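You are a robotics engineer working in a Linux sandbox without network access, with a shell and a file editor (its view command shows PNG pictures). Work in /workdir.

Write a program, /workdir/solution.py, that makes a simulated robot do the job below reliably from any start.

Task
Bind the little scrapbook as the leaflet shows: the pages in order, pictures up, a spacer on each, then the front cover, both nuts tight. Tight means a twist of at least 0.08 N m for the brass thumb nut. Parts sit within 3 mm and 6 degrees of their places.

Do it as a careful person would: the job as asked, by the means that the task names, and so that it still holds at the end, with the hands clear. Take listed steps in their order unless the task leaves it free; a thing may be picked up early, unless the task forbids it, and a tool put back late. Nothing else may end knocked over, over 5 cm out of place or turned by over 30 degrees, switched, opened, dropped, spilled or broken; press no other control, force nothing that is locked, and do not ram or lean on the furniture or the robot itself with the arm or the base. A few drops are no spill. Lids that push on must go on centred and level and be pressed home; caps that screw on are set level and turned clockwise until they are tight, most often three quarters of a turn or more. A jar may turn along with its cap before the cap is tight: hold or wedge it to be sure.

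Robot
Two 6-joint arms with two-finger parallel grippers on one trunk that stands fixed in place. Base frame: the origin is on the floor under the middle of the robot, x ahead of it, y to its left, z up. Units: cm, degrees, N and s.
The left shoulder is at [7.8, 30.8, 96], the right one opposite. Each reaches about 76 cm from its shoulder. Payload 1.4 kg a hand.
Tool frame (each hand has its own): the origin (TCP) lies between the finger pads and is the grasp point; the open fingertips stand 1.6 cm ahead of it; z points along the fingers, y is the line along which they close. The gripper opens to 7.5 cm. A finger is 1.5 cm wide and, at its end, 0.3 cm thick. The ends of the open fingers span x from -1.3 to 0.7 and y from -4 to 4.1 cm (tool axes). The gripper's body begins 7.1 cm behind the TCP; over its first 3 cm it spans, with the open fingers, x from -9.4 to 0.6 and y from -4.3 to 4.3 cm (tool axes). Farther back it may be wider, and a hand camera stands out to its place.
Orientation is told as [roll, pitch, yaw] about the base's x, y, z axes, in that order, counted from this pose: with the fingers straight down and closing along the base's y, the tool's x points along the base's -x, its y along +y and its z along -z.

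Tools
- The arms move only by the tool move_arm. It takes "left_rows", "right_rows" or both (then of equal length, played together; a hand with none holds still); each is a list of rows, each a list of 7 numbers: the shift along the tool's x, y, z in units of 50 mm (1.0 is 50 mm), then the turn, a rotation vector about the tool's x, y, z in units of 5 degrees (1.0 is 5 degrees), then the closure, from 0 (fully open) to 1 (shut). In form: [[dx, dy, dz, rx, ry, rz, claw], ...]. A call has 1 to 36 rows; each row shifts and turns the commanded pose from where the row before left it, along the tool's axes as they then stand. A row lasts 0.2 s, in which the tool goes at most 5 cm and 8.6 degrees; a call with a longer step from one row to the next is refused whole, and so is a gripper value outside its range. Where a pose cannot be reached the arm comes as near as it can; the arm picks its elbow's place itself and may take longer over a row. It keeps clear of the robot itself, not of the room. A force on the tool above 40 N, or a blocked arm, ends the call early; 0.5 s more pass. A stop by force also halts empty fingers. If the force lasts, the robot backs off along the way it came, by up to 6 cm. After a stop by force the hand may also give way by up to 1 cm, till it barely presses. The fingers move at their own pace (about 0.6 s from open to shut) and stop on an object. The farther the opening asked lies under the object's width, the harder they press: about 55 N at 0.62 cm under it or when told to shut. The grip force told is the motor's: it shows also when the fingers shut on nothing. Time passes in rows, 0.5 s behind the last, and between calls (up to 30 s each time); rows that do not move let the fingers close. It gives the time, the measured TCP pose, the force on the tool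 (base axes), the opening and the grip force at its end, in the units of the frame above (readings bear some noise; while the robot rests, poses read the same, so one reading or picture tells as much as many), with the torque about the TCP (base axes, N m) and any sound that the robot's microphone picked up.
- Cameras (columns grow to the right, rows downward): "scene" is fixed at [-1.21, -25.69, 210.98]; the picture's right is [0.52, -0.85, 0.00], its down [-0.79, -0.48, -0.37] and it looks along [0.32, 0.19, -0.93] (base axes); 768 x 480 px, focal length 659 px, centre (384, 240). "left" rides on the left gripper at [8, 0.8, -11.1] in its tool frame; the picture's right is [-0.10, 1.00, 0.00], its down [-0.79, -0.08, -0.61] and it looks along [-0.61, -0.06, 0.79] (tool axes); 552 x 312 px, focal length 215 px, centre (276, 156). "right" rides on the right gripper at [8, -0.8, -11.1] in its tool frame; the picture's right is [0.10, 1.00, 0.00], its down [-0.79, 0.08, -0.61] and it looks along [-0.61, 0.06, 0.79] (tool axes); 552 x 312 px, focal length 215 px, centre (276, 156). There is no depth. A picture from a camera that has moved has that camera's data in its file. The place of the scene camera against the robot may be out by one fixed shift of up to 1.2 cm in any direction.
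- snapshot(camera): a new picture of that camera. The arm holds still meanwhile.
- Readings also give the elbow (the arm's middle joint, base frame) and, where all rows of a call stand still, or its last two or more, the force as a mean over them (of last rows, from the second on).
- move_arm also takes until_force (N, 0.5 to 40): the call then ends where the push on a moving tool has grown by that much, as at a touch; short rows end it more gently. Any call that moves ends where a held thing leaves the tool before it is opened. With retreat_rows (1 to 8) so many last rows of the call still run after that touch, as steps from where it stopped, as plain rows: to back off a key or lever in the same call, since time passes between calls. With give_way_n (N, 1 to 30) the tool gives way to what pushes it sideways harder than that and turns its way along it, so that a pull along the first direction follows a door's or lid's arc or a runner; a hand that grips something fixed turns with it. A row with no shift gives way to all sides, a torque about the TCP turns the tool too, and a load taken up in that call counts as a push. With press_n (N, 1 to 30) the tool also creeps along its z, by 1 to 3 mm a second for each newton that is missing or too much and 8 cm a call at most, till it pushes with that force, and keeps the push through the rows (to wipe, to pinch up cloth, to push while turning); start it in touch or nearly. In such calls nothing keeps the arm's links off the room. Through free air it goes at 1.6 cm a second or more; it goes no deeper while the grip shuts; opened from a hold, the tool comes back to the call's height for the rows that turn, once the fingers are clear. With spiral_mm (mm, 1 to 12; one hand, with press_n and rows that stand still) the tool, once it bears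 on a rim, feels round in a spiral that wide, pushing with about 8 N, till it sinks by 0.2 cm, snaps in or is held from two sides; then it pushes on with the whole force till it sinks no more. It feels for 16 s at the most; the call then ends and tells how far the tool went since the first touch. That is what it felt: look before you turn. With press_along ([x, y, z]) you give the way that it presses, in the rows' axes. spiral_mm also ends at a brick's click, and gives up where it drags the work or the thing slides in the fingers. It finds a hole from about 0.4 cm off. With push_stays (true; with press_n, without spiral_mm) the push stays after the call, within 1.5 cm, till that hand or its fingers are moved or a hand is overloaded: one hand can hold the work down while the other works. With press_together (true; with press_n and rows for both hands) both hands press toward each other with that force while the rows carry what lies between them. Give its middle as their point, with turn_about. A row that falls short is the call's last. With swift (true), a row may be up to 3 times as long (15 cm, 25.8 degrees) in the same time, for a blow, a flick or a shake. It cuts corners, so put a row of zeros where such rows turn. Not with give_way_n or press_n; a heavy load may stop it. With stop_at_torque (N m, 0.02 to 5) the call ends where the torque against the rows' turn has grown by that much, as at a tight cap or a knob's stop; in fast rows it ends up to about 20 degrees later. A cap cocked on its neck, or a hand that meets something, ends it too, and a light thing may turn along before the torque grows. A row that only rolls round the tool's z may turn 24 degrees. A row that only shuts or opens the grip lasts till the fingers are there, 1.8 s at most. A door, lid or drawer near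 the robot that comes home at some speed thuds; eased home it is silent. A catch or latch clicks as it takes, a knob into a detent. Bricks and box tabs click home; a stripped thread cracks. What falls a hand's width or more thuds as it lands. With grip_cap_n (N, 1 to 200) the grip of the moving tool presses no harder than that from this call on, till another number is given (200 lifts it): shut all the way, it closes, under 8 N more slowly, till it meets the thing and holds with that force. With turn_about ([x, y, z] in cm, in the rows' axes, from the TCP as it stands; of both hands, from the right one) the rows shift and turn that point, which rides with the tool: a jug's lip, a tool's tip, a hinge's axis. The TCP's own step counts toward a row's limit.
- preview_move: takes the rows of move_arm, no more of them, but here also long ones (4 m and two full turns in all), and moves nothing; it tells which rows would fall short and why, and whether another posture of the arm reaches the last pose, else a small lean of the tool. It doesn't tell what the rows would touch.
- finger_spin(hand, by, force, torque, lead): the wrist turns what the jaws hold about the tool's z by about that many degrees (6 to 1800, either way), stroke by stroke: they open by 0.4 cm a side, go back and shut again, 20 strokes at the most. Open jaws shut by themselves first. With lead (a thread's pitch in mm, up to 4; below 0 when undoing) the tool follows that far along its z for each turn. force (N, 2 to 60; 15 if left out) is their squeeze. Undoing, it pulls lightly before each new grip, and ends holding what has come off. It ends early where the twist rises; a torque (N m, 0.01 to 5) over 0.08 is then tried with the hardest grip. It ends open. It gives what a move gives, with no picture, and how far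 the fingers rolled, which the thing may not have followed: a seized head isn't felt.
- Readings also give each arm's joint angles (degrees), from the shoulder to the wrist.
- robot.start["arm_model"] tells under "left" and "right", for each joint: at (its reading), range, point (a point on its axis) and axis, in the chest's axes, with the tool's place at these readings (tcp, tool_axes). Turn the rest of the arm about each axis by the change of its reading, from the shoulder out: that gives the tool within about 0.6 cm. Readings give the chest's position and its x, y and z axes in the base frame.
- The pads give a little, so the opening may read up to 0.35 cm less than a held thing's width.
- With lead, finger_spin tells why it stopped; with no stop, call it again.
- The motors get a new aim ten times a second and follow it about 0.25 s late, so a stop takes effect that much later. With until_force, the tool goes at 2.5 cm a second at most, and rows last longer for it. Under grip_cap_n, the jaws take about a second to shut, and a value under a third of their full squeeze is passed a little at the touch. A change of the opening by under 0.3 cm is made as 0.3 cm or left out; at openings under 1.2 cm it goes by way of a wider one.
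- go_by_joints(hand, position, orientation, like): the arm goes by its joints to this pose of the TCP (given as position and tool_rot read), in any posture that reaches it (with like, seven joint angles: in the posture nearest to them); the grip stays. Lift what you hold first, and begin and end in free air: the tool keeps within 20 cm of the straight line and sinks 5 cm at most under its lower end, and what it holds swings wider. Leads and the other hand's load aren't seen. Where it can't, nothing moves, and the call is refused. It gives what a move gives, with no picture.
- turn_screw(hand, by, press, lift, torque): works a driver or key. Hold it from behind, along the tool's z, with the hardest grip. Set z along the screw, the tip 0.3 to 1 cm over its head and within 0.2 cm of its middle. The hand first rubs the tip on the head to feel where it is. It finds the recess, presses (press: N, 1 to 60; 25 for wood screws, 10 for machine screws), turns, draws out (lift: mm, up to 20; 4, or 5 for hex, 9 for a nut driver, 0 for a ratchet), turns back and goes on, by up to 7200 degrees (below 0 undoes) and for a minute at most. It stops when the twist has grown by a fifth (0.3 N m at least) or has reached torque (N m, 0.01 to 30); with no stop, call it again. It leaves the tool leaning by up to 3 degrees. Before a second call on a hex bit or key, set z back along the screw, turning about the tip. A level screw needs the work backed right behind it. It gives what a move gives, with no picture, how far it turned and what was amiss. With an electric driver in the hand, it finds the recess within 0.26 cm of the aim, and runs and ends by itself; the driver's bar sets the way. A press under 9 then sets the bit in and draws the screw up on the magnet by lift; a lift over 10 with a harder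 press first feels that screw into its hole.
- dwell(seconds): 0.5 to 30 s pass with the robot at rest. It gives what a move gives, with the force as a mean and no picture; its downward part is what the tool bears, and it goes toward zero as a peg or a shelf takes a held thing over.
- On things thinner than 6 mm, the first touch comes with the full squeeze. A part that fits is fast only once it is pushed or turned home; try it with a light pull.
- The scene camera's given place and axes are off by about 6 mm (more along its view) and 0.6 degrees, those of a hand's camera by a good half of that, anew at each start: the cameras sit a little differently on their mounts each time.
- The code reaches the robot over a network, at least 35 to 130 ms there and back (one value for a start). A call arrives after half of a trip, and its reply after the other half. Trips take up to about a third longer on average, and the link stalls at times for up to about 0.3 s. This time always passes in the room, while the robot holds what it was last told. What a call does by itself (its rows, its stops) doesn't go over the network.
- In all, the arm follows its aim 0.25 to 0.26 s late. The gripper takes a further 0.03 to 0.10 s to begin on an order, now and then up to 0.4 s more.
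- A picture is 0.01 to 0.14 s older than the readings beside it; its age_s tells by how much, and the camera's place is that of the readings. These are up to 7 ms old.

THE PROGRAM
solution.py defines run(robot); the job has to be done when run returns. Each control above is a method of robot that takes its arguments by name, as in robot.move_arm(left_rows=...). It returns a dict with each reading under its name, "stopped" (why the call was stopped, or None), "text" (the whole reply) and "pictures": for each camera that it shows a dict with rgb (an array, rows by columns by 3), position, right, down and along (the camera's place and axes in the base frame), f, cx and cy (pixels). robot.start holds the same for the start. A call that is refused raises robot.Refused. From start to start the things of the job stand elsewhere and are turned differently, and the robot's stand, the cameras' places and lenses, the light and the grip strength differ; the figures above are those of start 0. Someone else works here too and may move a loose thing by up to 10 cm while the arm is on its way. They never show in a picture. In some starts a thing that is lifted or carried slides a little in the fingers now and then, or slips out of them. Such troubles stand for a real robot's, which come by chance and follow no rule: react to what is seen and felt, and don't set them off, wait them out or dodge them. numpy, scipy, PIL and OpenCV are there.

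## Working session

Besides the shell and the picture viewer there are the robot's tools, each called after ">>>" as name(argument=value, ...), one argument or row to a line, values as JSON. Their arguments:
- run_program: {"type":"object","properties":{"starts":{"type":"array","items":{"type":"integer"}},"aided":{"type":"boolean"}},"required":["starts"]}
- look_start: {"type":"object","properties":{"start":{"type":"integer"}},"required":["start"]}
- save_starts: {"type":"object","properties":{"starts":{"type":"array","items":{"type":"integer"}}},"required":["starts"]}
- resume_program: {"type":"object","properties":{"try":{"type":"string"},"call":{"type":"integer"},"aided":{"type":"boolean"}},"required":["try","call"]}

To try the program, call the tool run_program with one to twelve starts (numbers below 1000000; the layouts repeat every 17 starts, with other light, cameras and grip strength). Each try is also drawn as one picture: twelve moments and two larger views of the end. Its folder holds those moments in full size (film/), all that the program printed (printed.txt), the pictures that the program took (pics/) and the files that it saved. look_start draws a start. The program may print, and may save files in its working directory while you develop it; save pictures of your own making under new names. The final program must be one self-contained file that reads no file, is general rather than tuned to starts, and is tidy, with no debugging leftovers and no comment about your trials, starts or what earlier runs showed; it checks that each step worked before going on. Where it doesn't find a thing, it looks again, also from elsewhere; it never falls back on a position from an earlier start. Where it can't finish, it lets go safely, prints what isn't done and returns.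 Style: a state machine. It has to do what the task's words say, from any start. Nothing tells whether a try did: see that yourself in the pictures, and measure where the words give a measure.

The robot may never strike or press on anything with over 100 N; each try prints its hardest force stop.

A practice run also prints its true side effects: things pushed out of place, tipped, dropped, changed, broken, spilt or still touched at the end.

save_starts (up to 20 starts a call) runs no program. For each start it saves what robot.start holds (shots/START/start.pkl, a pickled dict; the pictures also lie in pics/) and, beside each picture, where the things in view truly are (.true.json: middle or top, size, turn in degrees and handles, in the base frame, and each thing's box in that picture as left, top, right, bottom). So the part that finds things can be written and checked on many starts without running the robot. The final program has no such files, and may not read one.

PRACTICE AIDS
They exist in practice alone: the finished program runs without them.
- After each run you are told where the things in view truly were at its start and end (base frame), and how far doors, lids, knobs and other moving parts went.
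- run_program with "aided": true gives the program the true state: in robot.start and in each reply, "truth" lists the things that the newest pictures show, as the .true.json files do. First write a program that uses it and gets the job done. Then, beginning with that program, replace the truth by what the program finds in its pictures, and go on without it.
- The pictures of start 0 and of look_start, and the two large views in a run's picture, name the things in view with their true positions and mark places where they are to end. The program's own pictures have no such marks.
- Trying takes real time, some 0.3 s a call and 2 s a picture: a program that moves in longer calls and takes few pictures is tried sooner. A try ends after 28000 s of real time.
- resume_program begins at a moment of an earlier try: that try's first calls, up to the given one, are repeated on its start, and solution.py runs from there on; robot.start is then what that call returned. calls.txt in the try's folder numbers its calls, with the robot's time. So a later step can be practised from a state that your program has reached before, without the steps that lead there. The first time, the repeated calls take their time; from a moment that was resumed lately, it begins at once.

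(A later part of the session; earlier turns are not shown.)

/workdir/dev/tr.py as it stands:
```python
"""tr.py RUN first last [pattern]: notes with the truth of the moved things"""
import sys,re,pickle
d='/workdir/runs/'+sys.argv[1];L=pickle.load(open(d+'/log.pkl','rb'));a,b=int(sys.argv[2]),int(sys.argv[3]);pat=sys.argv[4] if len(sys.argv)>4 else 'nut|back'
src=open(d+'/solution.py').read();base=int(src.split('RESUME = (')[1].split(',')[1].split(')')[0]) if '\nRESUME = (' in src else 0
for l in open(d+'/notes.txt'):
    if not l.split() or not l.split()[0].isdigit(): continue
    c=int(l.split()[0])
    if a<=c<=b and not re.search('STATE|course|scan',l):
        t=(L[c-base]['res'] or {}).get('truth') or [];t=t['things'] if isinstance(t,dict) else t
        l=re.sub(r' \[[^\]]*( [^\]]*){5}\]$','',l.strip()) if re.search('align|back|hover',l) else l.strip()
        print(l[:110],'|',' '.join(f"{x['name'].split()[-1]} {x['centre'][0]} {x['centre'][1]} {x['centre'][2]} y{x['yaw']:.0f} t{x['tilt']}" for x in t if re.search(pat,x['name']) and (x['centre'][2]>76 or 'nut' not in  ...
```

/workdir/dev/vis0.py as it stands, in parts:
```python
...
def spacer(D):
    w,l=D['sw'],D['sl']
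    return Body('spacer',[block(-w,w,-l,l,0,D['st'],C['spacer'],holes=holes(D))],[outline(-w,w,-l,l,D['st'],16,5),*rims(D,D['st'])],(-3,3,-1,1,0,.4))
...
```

>>> run_program(
  starts=[102017,119037,136061,153080],
  aided=true,
)

```text
start 102017: the program ran to its end; ended at 460 s after 309 calls; force stops 0; side effects: none; picture: runs/022_start102017/film.png
truly, at the start (base frame, cm): blue scrapbook page middle [42.0, 0.0, 75.7], turned -90.0 degrees; grey spacer strip middle [41.5, -28.5, 75.5], turned -90.0 degrees; yellow scrapbook page middle [51.2, 14.5, 75.7], turned -90.0 degrees; grey spacer strip middle [41.5, -34.0, 75.5], turned -90.0 degrees; green scrapbook page middle [51.2, 0.0, 75.7], turned -90.0 degrees; grey spacer strip middle [41.5, -39.5, 75.5], turned -90.0 degrees; pink scrapbook page middle [42.0, 14.5, 75.7], turned -90.0 degrees; grey spacer strip middle [41.5, -45.0, 75.5], turned -90.0 degrees; scrapbook front middle [51.2, -31.6, 75.6], turned -90.0 degrees; brass thumb nut middle [49.3, -40.8, 74.9], turned 96.0 degrees; brass thumb nut middle [51.1, -45.8, 74.9], turned 92.0 degrees; orange t-shirt middle [61.1, 43.7, 77.3], its own corners (two of the hem, then the upper outer ends) [[53.8, 43.7, 73.6], [61.0, 45.1, 73.6], [66.4, 34.4, 73.6], [56.2, 52.1, 73.6]], the middle of its top edge [69.0, 42.7, 74.2], 19% lying open; folded teal t-shirt middle [49.3, 73.2, 76.6], turned -89.0 degrees; folded grey t-shirt middle [49.2, 73.5, 74.5], turned -91.0 degrees
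truly, at the end (base frame, cm): blue scrapbook page middle [49.7, -14.9, 76.1], turned -90.0 degrees; yellow scrapbook page middle [49.6, -14.9, 76.6], turned -90.0 degrees; grey spacer strip middle [49.6, -10.2, 76.7], turned 90.0 degrees; green scrapbook page middle [51.2, 0.0, 75.7], turned -90.0 degrees; grey spacer strip middle [49.5, -10.2, 77.0], turned 90.0 degrees; pink scrapbook page middle [42.0, 14.5, 75.7], turned -90.0 degrees; grey spacer strip middle [49.6, -10.2, 78.1], turned 90.0 degrees; scrapbook front middle [51.2, -31.6, 75.6], turned -90.0 degrees; brass thumb nut middle [49.3, -40.8, 74.9], turned 96.0 degrees; brass thumb nut middle [51.1, -45.8, 74.9], turned 92.0 degrees; scrapbook back middle [49.5, -15.0, 77.1], turned -90.0 degrees; green craft board middle [47.0, -15.0, 74.6], turned -90.0 degrees; scrapbook leaflet middle [77.1, -4.0, 86.8], turned -91.0 degrees; orange t-shirt middle [61.1, 43.7, 77.3], its own corners (two of the hem, then the upper outer ends) [[53.8, 43.7, 73.6], [61.0, 45.1, 73.6], [66.4, 34.4, 73.6], [56.2, 52.1, 73.6]], the middle of its top edge [69.0, 42.7, 74.2], 19% lying open; folded teal t-shirt middle [49.3, 73.2, 76.6], turned -89.0 degrees
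real 446 sim 460.2 calls 310 todo 8 setbacks 8

start 119037: the program ran to its end; ended at 1373 s after 901 calls; force stops 0; side effects: none; picture: runs/022_start119037/film.png
truly, at the start (base frame, cm): blue scrapbook page middle [42.0, 10.0, 75.7], turned -90.0 degrees; grey spacer strip middle [41.5, -18.5, 75.5], turned -90.0 degrees; yellow scrapbook page middle [51.2, 24.5, 75.7], turned -90.0 degrees; grey spacer strip middle [41.5, -24.0, 75.5], turned -90.0 degrees; green scrapbook page middle [51.2, 10.0, 75.7], turned -90.0 degrees; grey spacer strip middle [41.5, -29.5, 75.5], turned -90.0 degrees; pink scrapbook page middle [42.0, 24.5, 75.7], turned -90.0 degrees; grey spacer strip middle [41.5, -35.0, 75.5], turned -90.0 degrees; scrapbook front middle [51.2, -21.6, 75.6], turned -90.0 degrees; brass thumb nut middle [50.0, -33.9, 74.9], turned 121.0 degrees; brass thumb nut middle [51.7, -42.6, 74.9], turned -71.0 degrees; green craft board middle [47.0, -5.0, 74.6], turned -90.0 degrees; scrapbook back middle [49.5, -5.1, 77.1], turned -90.0 degrees; orange t-shirt middle [61.1, 53.7, 77.3], its own corners (two of the hem, then the upper outer ends) [[53.8, 53.7, 73.6], [61.0, 55.1, 73.6], [66.4, 44.4, 73.6], [56.2, 62.1, 73.6]], the middle of its top edge [69.0, 52.7, 74.2], 19% lying open
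truly, at the end (base frame, cm): blue scrapbook page middle [49.4, -5.0, 76.0], turned -91.0 degrees; grey spacer strip middle [49.4, -0.3, 76.1], turned 91.0 degrees; yellow scrapbook page middle [49.5, -5.0, 76.5], turned -90.0 degrees; green scrapbook page middle [49.4, -5.0, 77.0], turned -91.0 degrees; pink scrapbook page middle [49.5, -5.0, 77.6], turned -90.0 degrees; scrapbook front middle [49.8, -5.1, 78.0], turned -87.0 degrees; brass thumb nut middle [54.6, 1.8, 75.2], turned -64.0 degrees; brass thumb nut middle [51.3, -0.3, 78.8], turned -8.0 degrees; scrapbook back middle [49.5, -5.1, 77.1], turned -89.0 degrees; green craft board middle [47.0, -5.0, 74.6], turned -90.0 degrees; orange t-shirt middle [61.1, 53.7, 77.3], its own corners (two of the hem, then the upper outer ends) [[53.8, 53.7, 73.6], [61.0, 55.1, 73.6], [66.4, 44.4, 73.6], [56.2, 62.1, 73.6]], the middle of its top edge [69.0, 52.7, 74.2], 19% lying open
real 1689 sim 1372.4 calls 902 todo 1 setbacks 8

start 136061: the program ran to its end; ended at 1479 s after 919 calls; force stops 0; side effects: none; picture: runs/022_start136061/film.png
truly, at the start (base frame, cm): blue scrapbook page middle [47.0, 10.0, 75.7], turned -90.0 degrees; grey spacer strip middle [46.5, -18.5, 75.5], turned -90.0 degrees; yellow scrapbook page middle [56.2, 24.5, 75.7], turned -90.0 degrees; grey spacer strip middle [46.5, -24.0, 75.5], turned -90.0 degrees; green scrapbook page middle [56.2, 10.0, 75.7], turned -90.0 degrees; grey spacer strip middle [46.5, -29.5, 75.5], turned -90.0 degrees; pink scrapbook page middle [47.0, 24.5, 75.7], turned -90.0 degrees; grey spacer strip middle [46.5, -35.0, 75.5], turned -90.0 degrees; scrapbook front middle [56.2, -21.6, 75.6], turned -90.0 degrees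; brass thumb nut middle [56.2, -32.5, 74.9], turned -90.0 degrees; brass thumb nut middle [57.1, -40.9, 74.9], turned -61.0 degrees; green craft board middle [52.0, -5.0, 74.6], turned -90.0 degrees; scrapbook back middle [54.5, -5.1, 77.1], turned -90.0 degrees; orange t-shirt middle [66.1, 53.7, 77.3], its own corners (two of the hem, then the upper outer ends) [[58.8, 53.7, 73.6], [66.0, 55.1, 73.6], [71.4, 44.3, 73.6], [61.2, 62.1, 73.6]], the middle of its top edge [74.0, 52.7, 74.2], 19% lying open
truly, at the end (base frame, cm): blue scrapbook page middle [54.3, -5.0, 76.0], turned -92.0 degrees; grey spacer strip middle [54.5, -0.3, 76.1], turned -92.0 degrees; yellow scrapbook page middle [54.5, -5.0, 76.5], turned -90.0 degrees; grey spacer strip middle [54.5, -0.3, 76.6], turned 90.0 degrees; green scrapbook page middle [54.5, -5.0, 77.0], turned -90.0 degrees; grey spacer strip middle [54.4, -0.3, 77.1], turned 90.0 degrees; pink scrapbook page middle [54.5, -5.0, 77.6], turned -89.0 degrees; grey spacer strip middle [54.4, -0.3, 77.7], turned 91.0 degrees; scrapbook front middle [54.5, -5.1, 78.0], turned -89.0 degrees; brass thumb nut middle [56.3, -0.3, 78.8], turned -38.0 degrees; brass thumb nut middle [52.7, -0.3, 78.8], turned -105.0 degrees; orange t-shirt middle [66.1, 53.7, 77.3], its own corners (two of the hem, then the upper outer ends) [[58.8, 53.7, 73.6], [66.0, 55.1, 73.6], [71.4, 44.3, 73.6], [61.2, 62.1, 73.6]], the middle of its top edge [74.0, 52.7, 74.2], 19% lying open; green craft board middle [52.1, -5.0, 74.6], turned -90.0 degrees; scrapbook back middle [54.6, -5.1, 77.1], turned -89.0 degrees
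real 2018 sim 1478.6 calls 920 todo 0 setbacks 6

start 153080: the program ran to its end; ended at 1003 s after 560 calls; force stops 0; side effects: none; picture: runs/022_start153080/film.png
truly, at the start (base frame, cm): blue scrapbook page middle [32.0, 20.0, 75.7], turned -90.0 degrees; grey spacer strip middle [31.5, -8.5, 75.5], turned -90.0 degrees; yellow scrapbook page middle [41.2, 34.5, 75.7], turned -90.0 degrees; grey spacer strip middle [31.5, -14.0, 75.5], turned -90.0 degrees; green scrapbook page middle [41.2, 20.0, 75.7], turned -90.0 degrees; grey spacer strip middle [31.5, -19.5, 75.5], turned -90.0 degrees; pink scrapbook page middle [32.0, 34.5, 75.7], turned -90.0 degrees; grey spacer strip middle [31.5, -25.0, 75.5], turned -90.0 degrees; scrapbook front middle [41.2, -11.5, 75.6], turned -90.0 degrees; brass thumb nut middle [41.2, -22.5, 74.9], turned -90.0 degrees; brass thumb nut middle [42.7, -30.7, 74.9], turned -43.0 degrees; scrapbook back middle [39.5, 5.0, 77.1], turned -90.0 degrees; green craft board middle [37.0, 5.0, 74.6], turned -90.0 degrees
truly, at the end (base frame, cm): blue scrapbook page middle [39.6, 4.9, 76.0], turned -89.0 degrees; yellow scrapbook page middle [39.4, 5.0, 76.5], turned -91.0 degrees; green scrapbook page middle [39.4, 4.9, 77.0], turned -90.0 degrees; pink scrapbook page middle [39.4, 5.0, 77.6], turned -91.0 degrees; scrapbook front middle [39.5, 4.9, 78.0], turned -90.0 degrees; brass thumb nut middle [41.3, 9.7, 78.8], turned 1.0 degrees; brass thumb nut middle [37.7, 9.7, 78.8], turned 81.0 degrees; orange t-shirt middle [51.1, 63.7, 77.3], its own corners (two of the hem, then the upper outer ends) [[43.7, 63.7, 73.6], [51.0, 65.1, 73.6], [56.4, 54.4, 73.6], [46.1, 72.2, 73.6]], the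 middle of its top edge [59.0, 62.8, 74.2], 19% lying open; scrapbook back middle [39.5, 4.9, 77.1], turned -89.0 degrees; green craft board middle [37.0, 5.0, 74.6], turned -90.0 degrees
real 1272 sim 1002.6 calls 561 todo 0 setbacks 2
```

```bash
cd /workdir
for s in 102017 119037 136061 153080; do echo == $s; grep -e SETBACK -e "STATE pick" -e tight -e "strokes " -e Trace -e Error runs/022_start$s/notes.txt | cut -c1-130 | sed 's/STATE pick/>/' | awk '{printf "%s; ", $0} END {print ""}'; done
```

```text
== 102017
13 25s > blue page; 48 66s > spacer; 83 116s > yellow page; 113 157s > spacer; 151 206s SETBACK the spacer does not lie on the stack; 154 210s > spacer; 201 274s SETBACK the spacer does not lie on the stack; 204 278s > spacer; 241 329s SETBACK the spacer does not lie on the stack; 252 348s > spacer; 255 354s SETBACK the spacer is not where it was; 266 376s > spacer; 269 384s SETBACK the spacer is not where it was; 280 406s SETBACK the spacer is out of reach; 284 410s > spacer; 287 418s SETBACK the spacer is not where it was; 306 455s > spacer; 309 460s SETBACK the spacer is not where it was; 
== 119037
14 29s > blue page; 26 47s SETBACK the left arm stopped: stopped in row 4 (left hand): the held thing left the tool; the commanded pose is now the mea; 27 48s SETBACK the left arm stopped: stopped in row 1 (left hand): the held thing left the tool; the commanded pose is now the mea; 42 72s > blue page; 76 119s > spacer; 106 164s > yellow page; 140 212s > spacer; 188 278s SETBACK the spacer does not go on the posts; 208 303s > green page; 242 347s > spacer; 279 403s > pink page; 363 500s SETBACK the pink page does not go on the posts; 395 539s > spacer; 437 598s > front cover; 491 663s SETBACK the front cover does not go on the posts; 535 713s SETBACK the front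 cover does not go on the posts; 550 740s > front cover; 602 806s SETBACK the front cover does not go on the posts; 617 834s > front cover; 642 868s > nut; 669 909s strokes right (100.0, -30.0) 25.00 [1.80 0.00 3.37 0.00 0.00 0.00] 0.77; 672 914s SETBACK the nut is not on its post; 676 918s > nut; 719 989s strokes right (100.0, -30.0) 25.00 [1.80 0.00 3.37 0.00 0.00 0.00] 0.65; 803 1202s STATE check_tight nut; 805 1203s tight [0.00 0.02 2.87] 0.74 2184.44 17; 
== 136061
14 30s > blue page; 46 81s > spacer; 78 124s > yellow page; 112 172s > spacer; 146 222s > green page; 188 288s > spacer; 219 334s > pink page; 279 407s SETBACK the pink page does not go on the posts; 331 470s SETBACK the pink page does not go on the posts; 346 497s > pink page; 408 571s SETBACK the pink page does not go on the posts; 412 578s SETBACK the left arm stopped: stopped in row 15 (left hand): the held thing left the tool; the commanded pose is now the ; 415 580s SETBACK a picture shows nothing that is known; 426 601s > pink page; 484 681s SETBACK the pink page does not go on the posts; 499 707s > pink page; 527 748s > spacer; 557 789s > front cover; 590 831s > nut; 611 864s strokes right (80.0, -20.0) 40.00 [1.80 0.00 3.37 0.00 0.00 0.00] 0.79; 758 1159s STATE check_tight nut; 760 1160s tight [0.01 0.01 2.86] 0.84 2170.65 22; 760 1160s > nut; 803 1220s strokes right (90.0, -30.0) 30.00 [-1.80 0.00 3.37 0.00 0.00 0.00] 0.96; 916 1472s STATE check_tight nut; 918 1474s tight [-0.01 0.02 2.80] 0.88 2269.11 20; 
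== 153080
14 33s > blue page; 43 68s > spacer; 72 102s > yellow page; 101 137s > spacer; 128 170s > green page; 154 204s > spacer; 202 269s > pink page; 226 303s > spacer; 253 346s > front cover; 277 381s > nut; 311 434s strokes left (60.0, -120.0) 5.00 [1.80 0.00 3.37 0.00 0.00 0.00] 0.50; 391 664s STATE check_tight nut; 393 665s tight [0.01 0.01 2.81] 0.78 2185.81 13; 394 671s > nut; 427 719s strokes right (140.0, -40.0) 10.00 [-1.80 0.00 3.37 0.00 0.00 0.00] 0.83; 511 938s SETBACK the fingers do not come round the nut; 516 943s strokes right (145.0, -35.0) 10.00 [-1.80 0.01 2.82 -0.36 -0.09 0.00] 0.74; 528 958s SETBACK the fingers do not come round the nut; 533 964s strokes right (140.0, -40.0) 10.00 [-1.80 0.01 2.82 -0.43 -0.05 0.00] 0.78; 557 996s STATE check_tight nut; 559 997s tight [0.00 0.01 2.81] 0.88 2165.22 13; 
```

```bash
cd /workdir && python dev/tr.py 022_start102017 50 200 spacer | sed 's/strip [45][0-9.]* -[234][0-9.]* 75.5 y-90 t0//g' | cut -c1-190 | head -70
```

```text
53 75s hover [0.05 0.29 -0.04] 0.90 |    
55 78s hover [0.15 -0.03 -0.05] 1.00 |    
57 80s down [0.20 -0.06 -0.03] 0.92 |    
59 82s shut 5.58 9.60 [-8.25 -18.22 0.00 -0.27 0.08 0.08] 0.92 | strip 41.2 -28.5 75.6 y-90 t0   
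61 84s lifted 5.58 [-0.03 0.21 -0.18 0.09 0.20 0.22] 0.88 | strip 40.7 -28.5 77.0 y-90 t2   
65 93s above [0.01 -0.56 6.27 0.01 -0.60 6.27] 0.68 | strip 49.5 -10.9 81.9 y89 t2   
67 96s align [0.11 0.18 4.05 0.11 0.18 4.06] 0.84 | strip 49.6 -10.1 79.6 y90 t1   
69 98s align [-0.06 0.14 3.61 -0.06 0.14 3.62] 0.74 | strip 49.5 -10.2 79.2 y90 t1   
71 100s align [0.07 0.21 4.18 0.07 0.21 4.19] 0.88 | strip 49.6 -10.1 79.8 y90 t1   
73 103s align [0.10 0.16 3.84 0.10 0.16 3.83] 0.89 | strip 49.6 -10.2 79.4 y90 t1   
75 105s align [0.07 -0.08 3.88 0.07 -0.09 3.87] 0.90 | strip 49.6 -10.4 79.5 y90 t2   
77 107s pushed [-0.00 0.05 2.54 -0.00 0.07 2.56] 0.79 [-0.5, 0.0, 0.1] | strip 49.5 -10.3 78.1 y90 t2   
79 108s pushed [0.01 0.07 1.45 0.01 0.09 1.47] 0.90 [0.9, -0.2, 0.8] | strip 49.6 -10.3 77.0 y90 t2   
82 111s released [0.03 -0.00 0.63 0.07 -0.11 179.87] 0.98 | strip 49.6 -10.3 76.1 y90 t0   
88 124s hover [0.22 0.19 0.27] 0.99 | strip 49.6 -10.3 76.1 y90 t0   
90 126s hover [0.05 0.01 0.12] 1.00 | strip 49.6 -10.3 76.1 y90 t0   
92 128s down [-0.07 -0.03 -0.06] 0.99 | strip 49.6 -10.3 76.1 y90 t0   
94 130s shut 5.58 8.50 [1.77 29.54 0.03 -0.50 -0.10 -0.42] 0.99 | strip 49.6 -10.3 76.1 y90 t0   
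96 132s lifted 5.58 [-0.01 0.19 -0.22 0.57 0.16 1.02] 0.99 | strip 49.6 -10.3 76.1 y90 t0   
99 137s above [-0.19 0.65 5.99 -0.19 0.65 6.18] 0.99 | strip 49.6 -10.3 76.1 y90 t0   
101 140s align [-0.24 -0.16 3.89 -0.25 -0.15 4.08] 0.96 | strip 49.6 -10.3 76.1 y90 t0   
103 142s align [-0.10 0.04 3.56 -0.11 0.04 3.73] 0.99 | strip 49.6 -10.3 76.1 y90 t0   
105 145s align [-0.08 -0.02 3.82 -0.08 -0.02 4.00] 0.99 | strip 49.6 -10.3 76.1 y90 t0   
107 147s pushed [0.00 0.09 2.64 0.00 0.09 2.82] 0.96 [-0.6, -0.1, 1.2] | strip 49.6 -10.2 76.1 y90 t0   
109 149s pushed [0.03 0.08 1.88 0.02 0.08 2.06] 0.93 [0.6, -0.9, 0.2] | strip 49.6 -10.2 76.1 y90 t0   
112 152s released [0.02 0.04 0.89 -0.64 -0.21 -0.18] 0.89 | strip 49.5 -10.2 76.1 y90 t0   
118 164s hover [0.14 -0.07 -0.01] 0.96 | strip 49.5 -10.2 76.1 y90 t0   
120 166s down [0.09 -0.06 -0.06] 0.97 | strip 49.5 -10.2 76.1 y90 t0   
122 168s shut 5.58 10.90 [-8.14 -23.72 0.02 -0.51 -0.03 0.31] 0.96 | strip 49.5 -10.2 76.1 y90 t0   
124 170s lifted 5.58 [-0.02 0.18 -0.11 0.05 0.27 0.21] 0.83 | strip 49.5 -10.2 76.1 y90 t0 strip 40.7 -33.9 76.9 y-90 t2  
128 182s above [0.37 -0.46 6.47 0.37 -0.51 6.53] 0.94 | strip 49.5 -10.2 76.1 y90 t0 strip 49.9 -10.8 82.1 y89 t2  
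130 184s align [0.21 0.10 3.96 0.21 0.10 3.99] 0.85 | strip 49.5 -10.2 76.1 y90 t0 strip 49.8 -10.2 79.6 y90 t1  
132 186s align [0.12 0.10 3.86 0.12 0.11 3.85] 0.89 | strip 49.5 -10.2 76.1 y90 t0 strip 49.7 -10.2 79.4 y90 t1  
134 189s align [0.04 0.10 3.71 0.04 0.09 3.71] 0.92 | strip 49.5 -10.2 76.1 y90 t0 strip 49.6 -10.2 79.3 y90 t2  
136 191s align [0.02 0.12 3.99 0.02 0.13 3.99] 0.88 | strip 49.5 -10.2 76.1 y90 t0 strip 49.6 -10.2 79.6 y90 t2  
138 194s align [-0.10 0.06 3.74 -0.10 0.06 3.72] 0.83 | strip 49.5 -10.2 76.1 y90 t0 strip 49.4 -10.3 79.2 y90 t2  
140 195s pushed [-0.20 -0.09 3.60 -0.20 -0.08 3.57] 0.67 [-1.3, -0.4, 4.8] | strip 49.5 -10.2 76.1 y90 t0 strip 49.4 -10.3 79.0 y90 t2  
142 198s align [-0.02 0.17 3.69 -0.02 0.19 3.65] 0.90 | strip 49.5 -10.2 76.1 y90 t0 strip 49.5 -10.0 79.1 y90 t3  
144 200s align [0.10 0.04 3.95 0.10 0.05 3.97] 0.86 | strip 49.5 -10.2 76.1 y90 t0 strip 49.6 -10.2 79.3 y90 t3  
146 202s pushed [0.05 0.01 2.72 0.05 0.03 2.74] 0.92 [0.3, 0.2, 1.7] | strip 49.5 -10.2 76.1 y90 t0 strip 49.6 -10.2 78.2 y90 t3  
148 204s pushed [0.05 0.02 2.71 0.05 0.04 2.73] 0.92 [0.4, -0.7, 6.0] | strip 49.5 -10.2 76.1 y90 t0 strip 49.6 -10.2 78.2 y90 t3  
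151 206s released [0.00 0.00 1.10 0.00 0.00 180.00] 0.27 | strip 49.5 -10.2 76.1 y90 t0 strip 49.6 -10.2 78.1 y90 t3  
151 206s SETBACK the spacer does not lie on the stack | strip 49.5 -10.2 76.1 y90 t0 strip 49.6 -10.2 78.1 y90 t3  
160 223s hover [0.19 0.48 -0.08] 0.97 | strip 49.5 -10.2 76.1 y90 t0 strip 49.6 -10.2 78.1 y90 t3  
162 226s hover [0.00 -0.20 -0.07] 1.00 | strip 49.5 -10.2 76.1 y90 t0 strip 49.6 -10.2 78.1 y90 t3  
164 227s down [0.04 -0.21 -0.02] 0.96 | strip 49.5 -10.2 76.1 y90 t0 strip 49.6 -10.2 78.1 y90 t3  
166 229s shut 5.58 15.80 [-8.13 -29.18 0.04 -0.40 -0.02 0.30] 0.93 | strip 49.5 -10.2 76.1 y90 t0 strip 49.6 -10.2 78.1 y90 t3 strip 41.4 -39.5 75.6 y-90 t0 
168 231s lifted 5.58 [-0.02 0.30 -0.15 0.12 0.16 0.20] 0.87 | strip 49.5 -10.2 76.1 y90 t0 strip 49.6 -10.2 78.1 y90 t3 strip 40.7 -39.3 76.9 y-90 t1 
172 242s above [0.20 -0.35 6.53 0.20 -0.41 6.57] 0.94 | strip 49.5 -10.2 76.1 y90 t0 strip 49.6 -10.2 78.1 y90 t3 strip 49.7 -10.7 82.1 y89 t2 
174 245s align [0.06 -0.01 3.85 0.06 -0.02 3.84] 0.97 | strip 49.5 -10.2 76.1 y90 t0 strip 49.6 -10.2 78.1 y90 t3 strip 49.6 -10.3 79.4 y90 t0 
176 246s pushed [0.20 0.07 3.48 0.20 0.07 3.50] 0.63 [1.7, -0.4, 6.2] | strip 49.5 -10.2 76.1 y90 t0 strip 49.6 -10.2 76.6 y89 t0 strip 49.7 -10.2 79.0 y90 t0 
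178 249s align [0.10 0.08 4.05 0.10 0.07 4.08] 0.88 | strip 49.5 -10.2 76.1 y90 t0 strip 49.6 -10.2 76.7 y89 t0 strip 49.6 -10.2 79.6 y90 t3 
180 251s align [0.05 0.14 3.76 0.05 0.14 3.74] 0.93 | strip 49.5 -10.2 76.1 y90 t0 strip 49.6 -10.2 76.7 y89 t0 strip 49.6 -10.1 79.3 y90 t2 
182 253s align [0.12 0.34 4.01 0.12 0.35 4.03] 0.77 | strip 49.5 -10.2 76.1 y90 t0 strip 49.6 -10.2 76.7 y89 t0 strip 49.7 -9.9 79.6 y90 t3 
184 256s align [0.06 0.12 3.69 0.06 0.12 3.66] 0.89 | strip 49.5 -10.2 76.1 y90 t0 strip 49.6 -10.2 76.7 y89 t0 strip 49.6 -10.2 79.2 y90 t3 
186 258s align [0.17 0.12 4.05 0.17 0.12 4.07] 0.89 | strip 49.5 -10.2 76.1 y90 t0 strip 49.6 -10.2 76.7 y89 t0 strip 49.7 -10.2 79.6 y90 t2 
188 261s align [0.06 0.13 3.91 0.06 0.13 3.91] 0.94 | strip 49.5 -10.2 76.1 y90 t0 strip 49.6 -10.2 76.7 y89 t0 strip 49.6 -10.2 79.4 y90 t2 
190 263s align [0.09 0.11 3.86 0.09 0.12 3.86] 0.89 | strip 49.5 -10.2 76.1 y90 t0 strip 49.6 -10.2 76.7 y89 t0 strip 49.6 -10.2 79.4 y90 t2 
192 265s align [-0.10 0.21 3.79 -0.10 0.22 3.78] 0.87 | strip 49.5 -10.2 76.1 y90 t0 strip 49.6 -10.2 76.7 y89 t0 strip 49.5 -10.1 79.3 y90 t2 
194 268s align [0.01 0.01 3.82 0.01 0.02 3.84] 0.93 | strip 49.5 -10.2 76.1 y90 t0 strip 49.6 -10.2 76.7 y89 t0 strip 49.6 -10.3 79.4 y90 t2 
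196 269s pushed [-0.02 0.02 2.63 -0.02 0.04 2.66] 0.85 [-0.5, -0.1, -0.2] | strip 49.5 -10.2 76.1 y90 t0 strip 49.6 -10.2 76.7 y89 t0 strip 49.5 -10.3 78.2 y90 t2 
198 271s pushed [0.03 0.11 2.17 0.03 0.13 2.20] 0.85 [-0.1, -1.1, 2.9] | strip 49.5 -10.2 76.1 y90 t0 strip 49.6 -10.2 76.6 y90 t0 strip 49.6 -10.2 77.7 y90 t2 
```

```bash
cd /workdir && wc -l src/*.py && ls dev runs 2>/dev/null | head -100
```

```text
   82 src/a_geom.py
   79 src/b_belief.py
  203 src/c_models.py
  232 src/d_vision.py
  217 src/e_arm.py
  252 src/f_scene.py
  140 src/g_plan.py
  374 src/h_job.py
 1579 total
dev:
all.py
build.sh
crops.py
ed.py
fw.py
h1.py
kin.py
lib0.py
lib1.py
logs.py
ov.py
poses005.pkl
reach.py
replay.py
sheet.py
t1.py
t10.py
t11.py
t12.py
t13.py
t14.py
t15.py
t16.py
t17.py
t18.py
t19.py
t2.py
t20.py
t21.py
t22.py
t3.py
t4.py
t5.py
t6.py
t7.py
t8.py
t9.py
tr.py
track.py
vis0.py
wrap.py
x.py
x_nut.py

runs:
002_start4
004_start2
005_start12
006_start19
006_start2
007_start19
007_start2
008_start2
009_start2
010_start2
011_start2
012_start12
012_start2
013_start12
013_start8
014_start12
014_start2
015_start12
016_start12
017_start12
018_start12
019_start12
020_start12
021_start1
021_start6
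022_start102017
022_start119037
022_start136061
022_start153080
```

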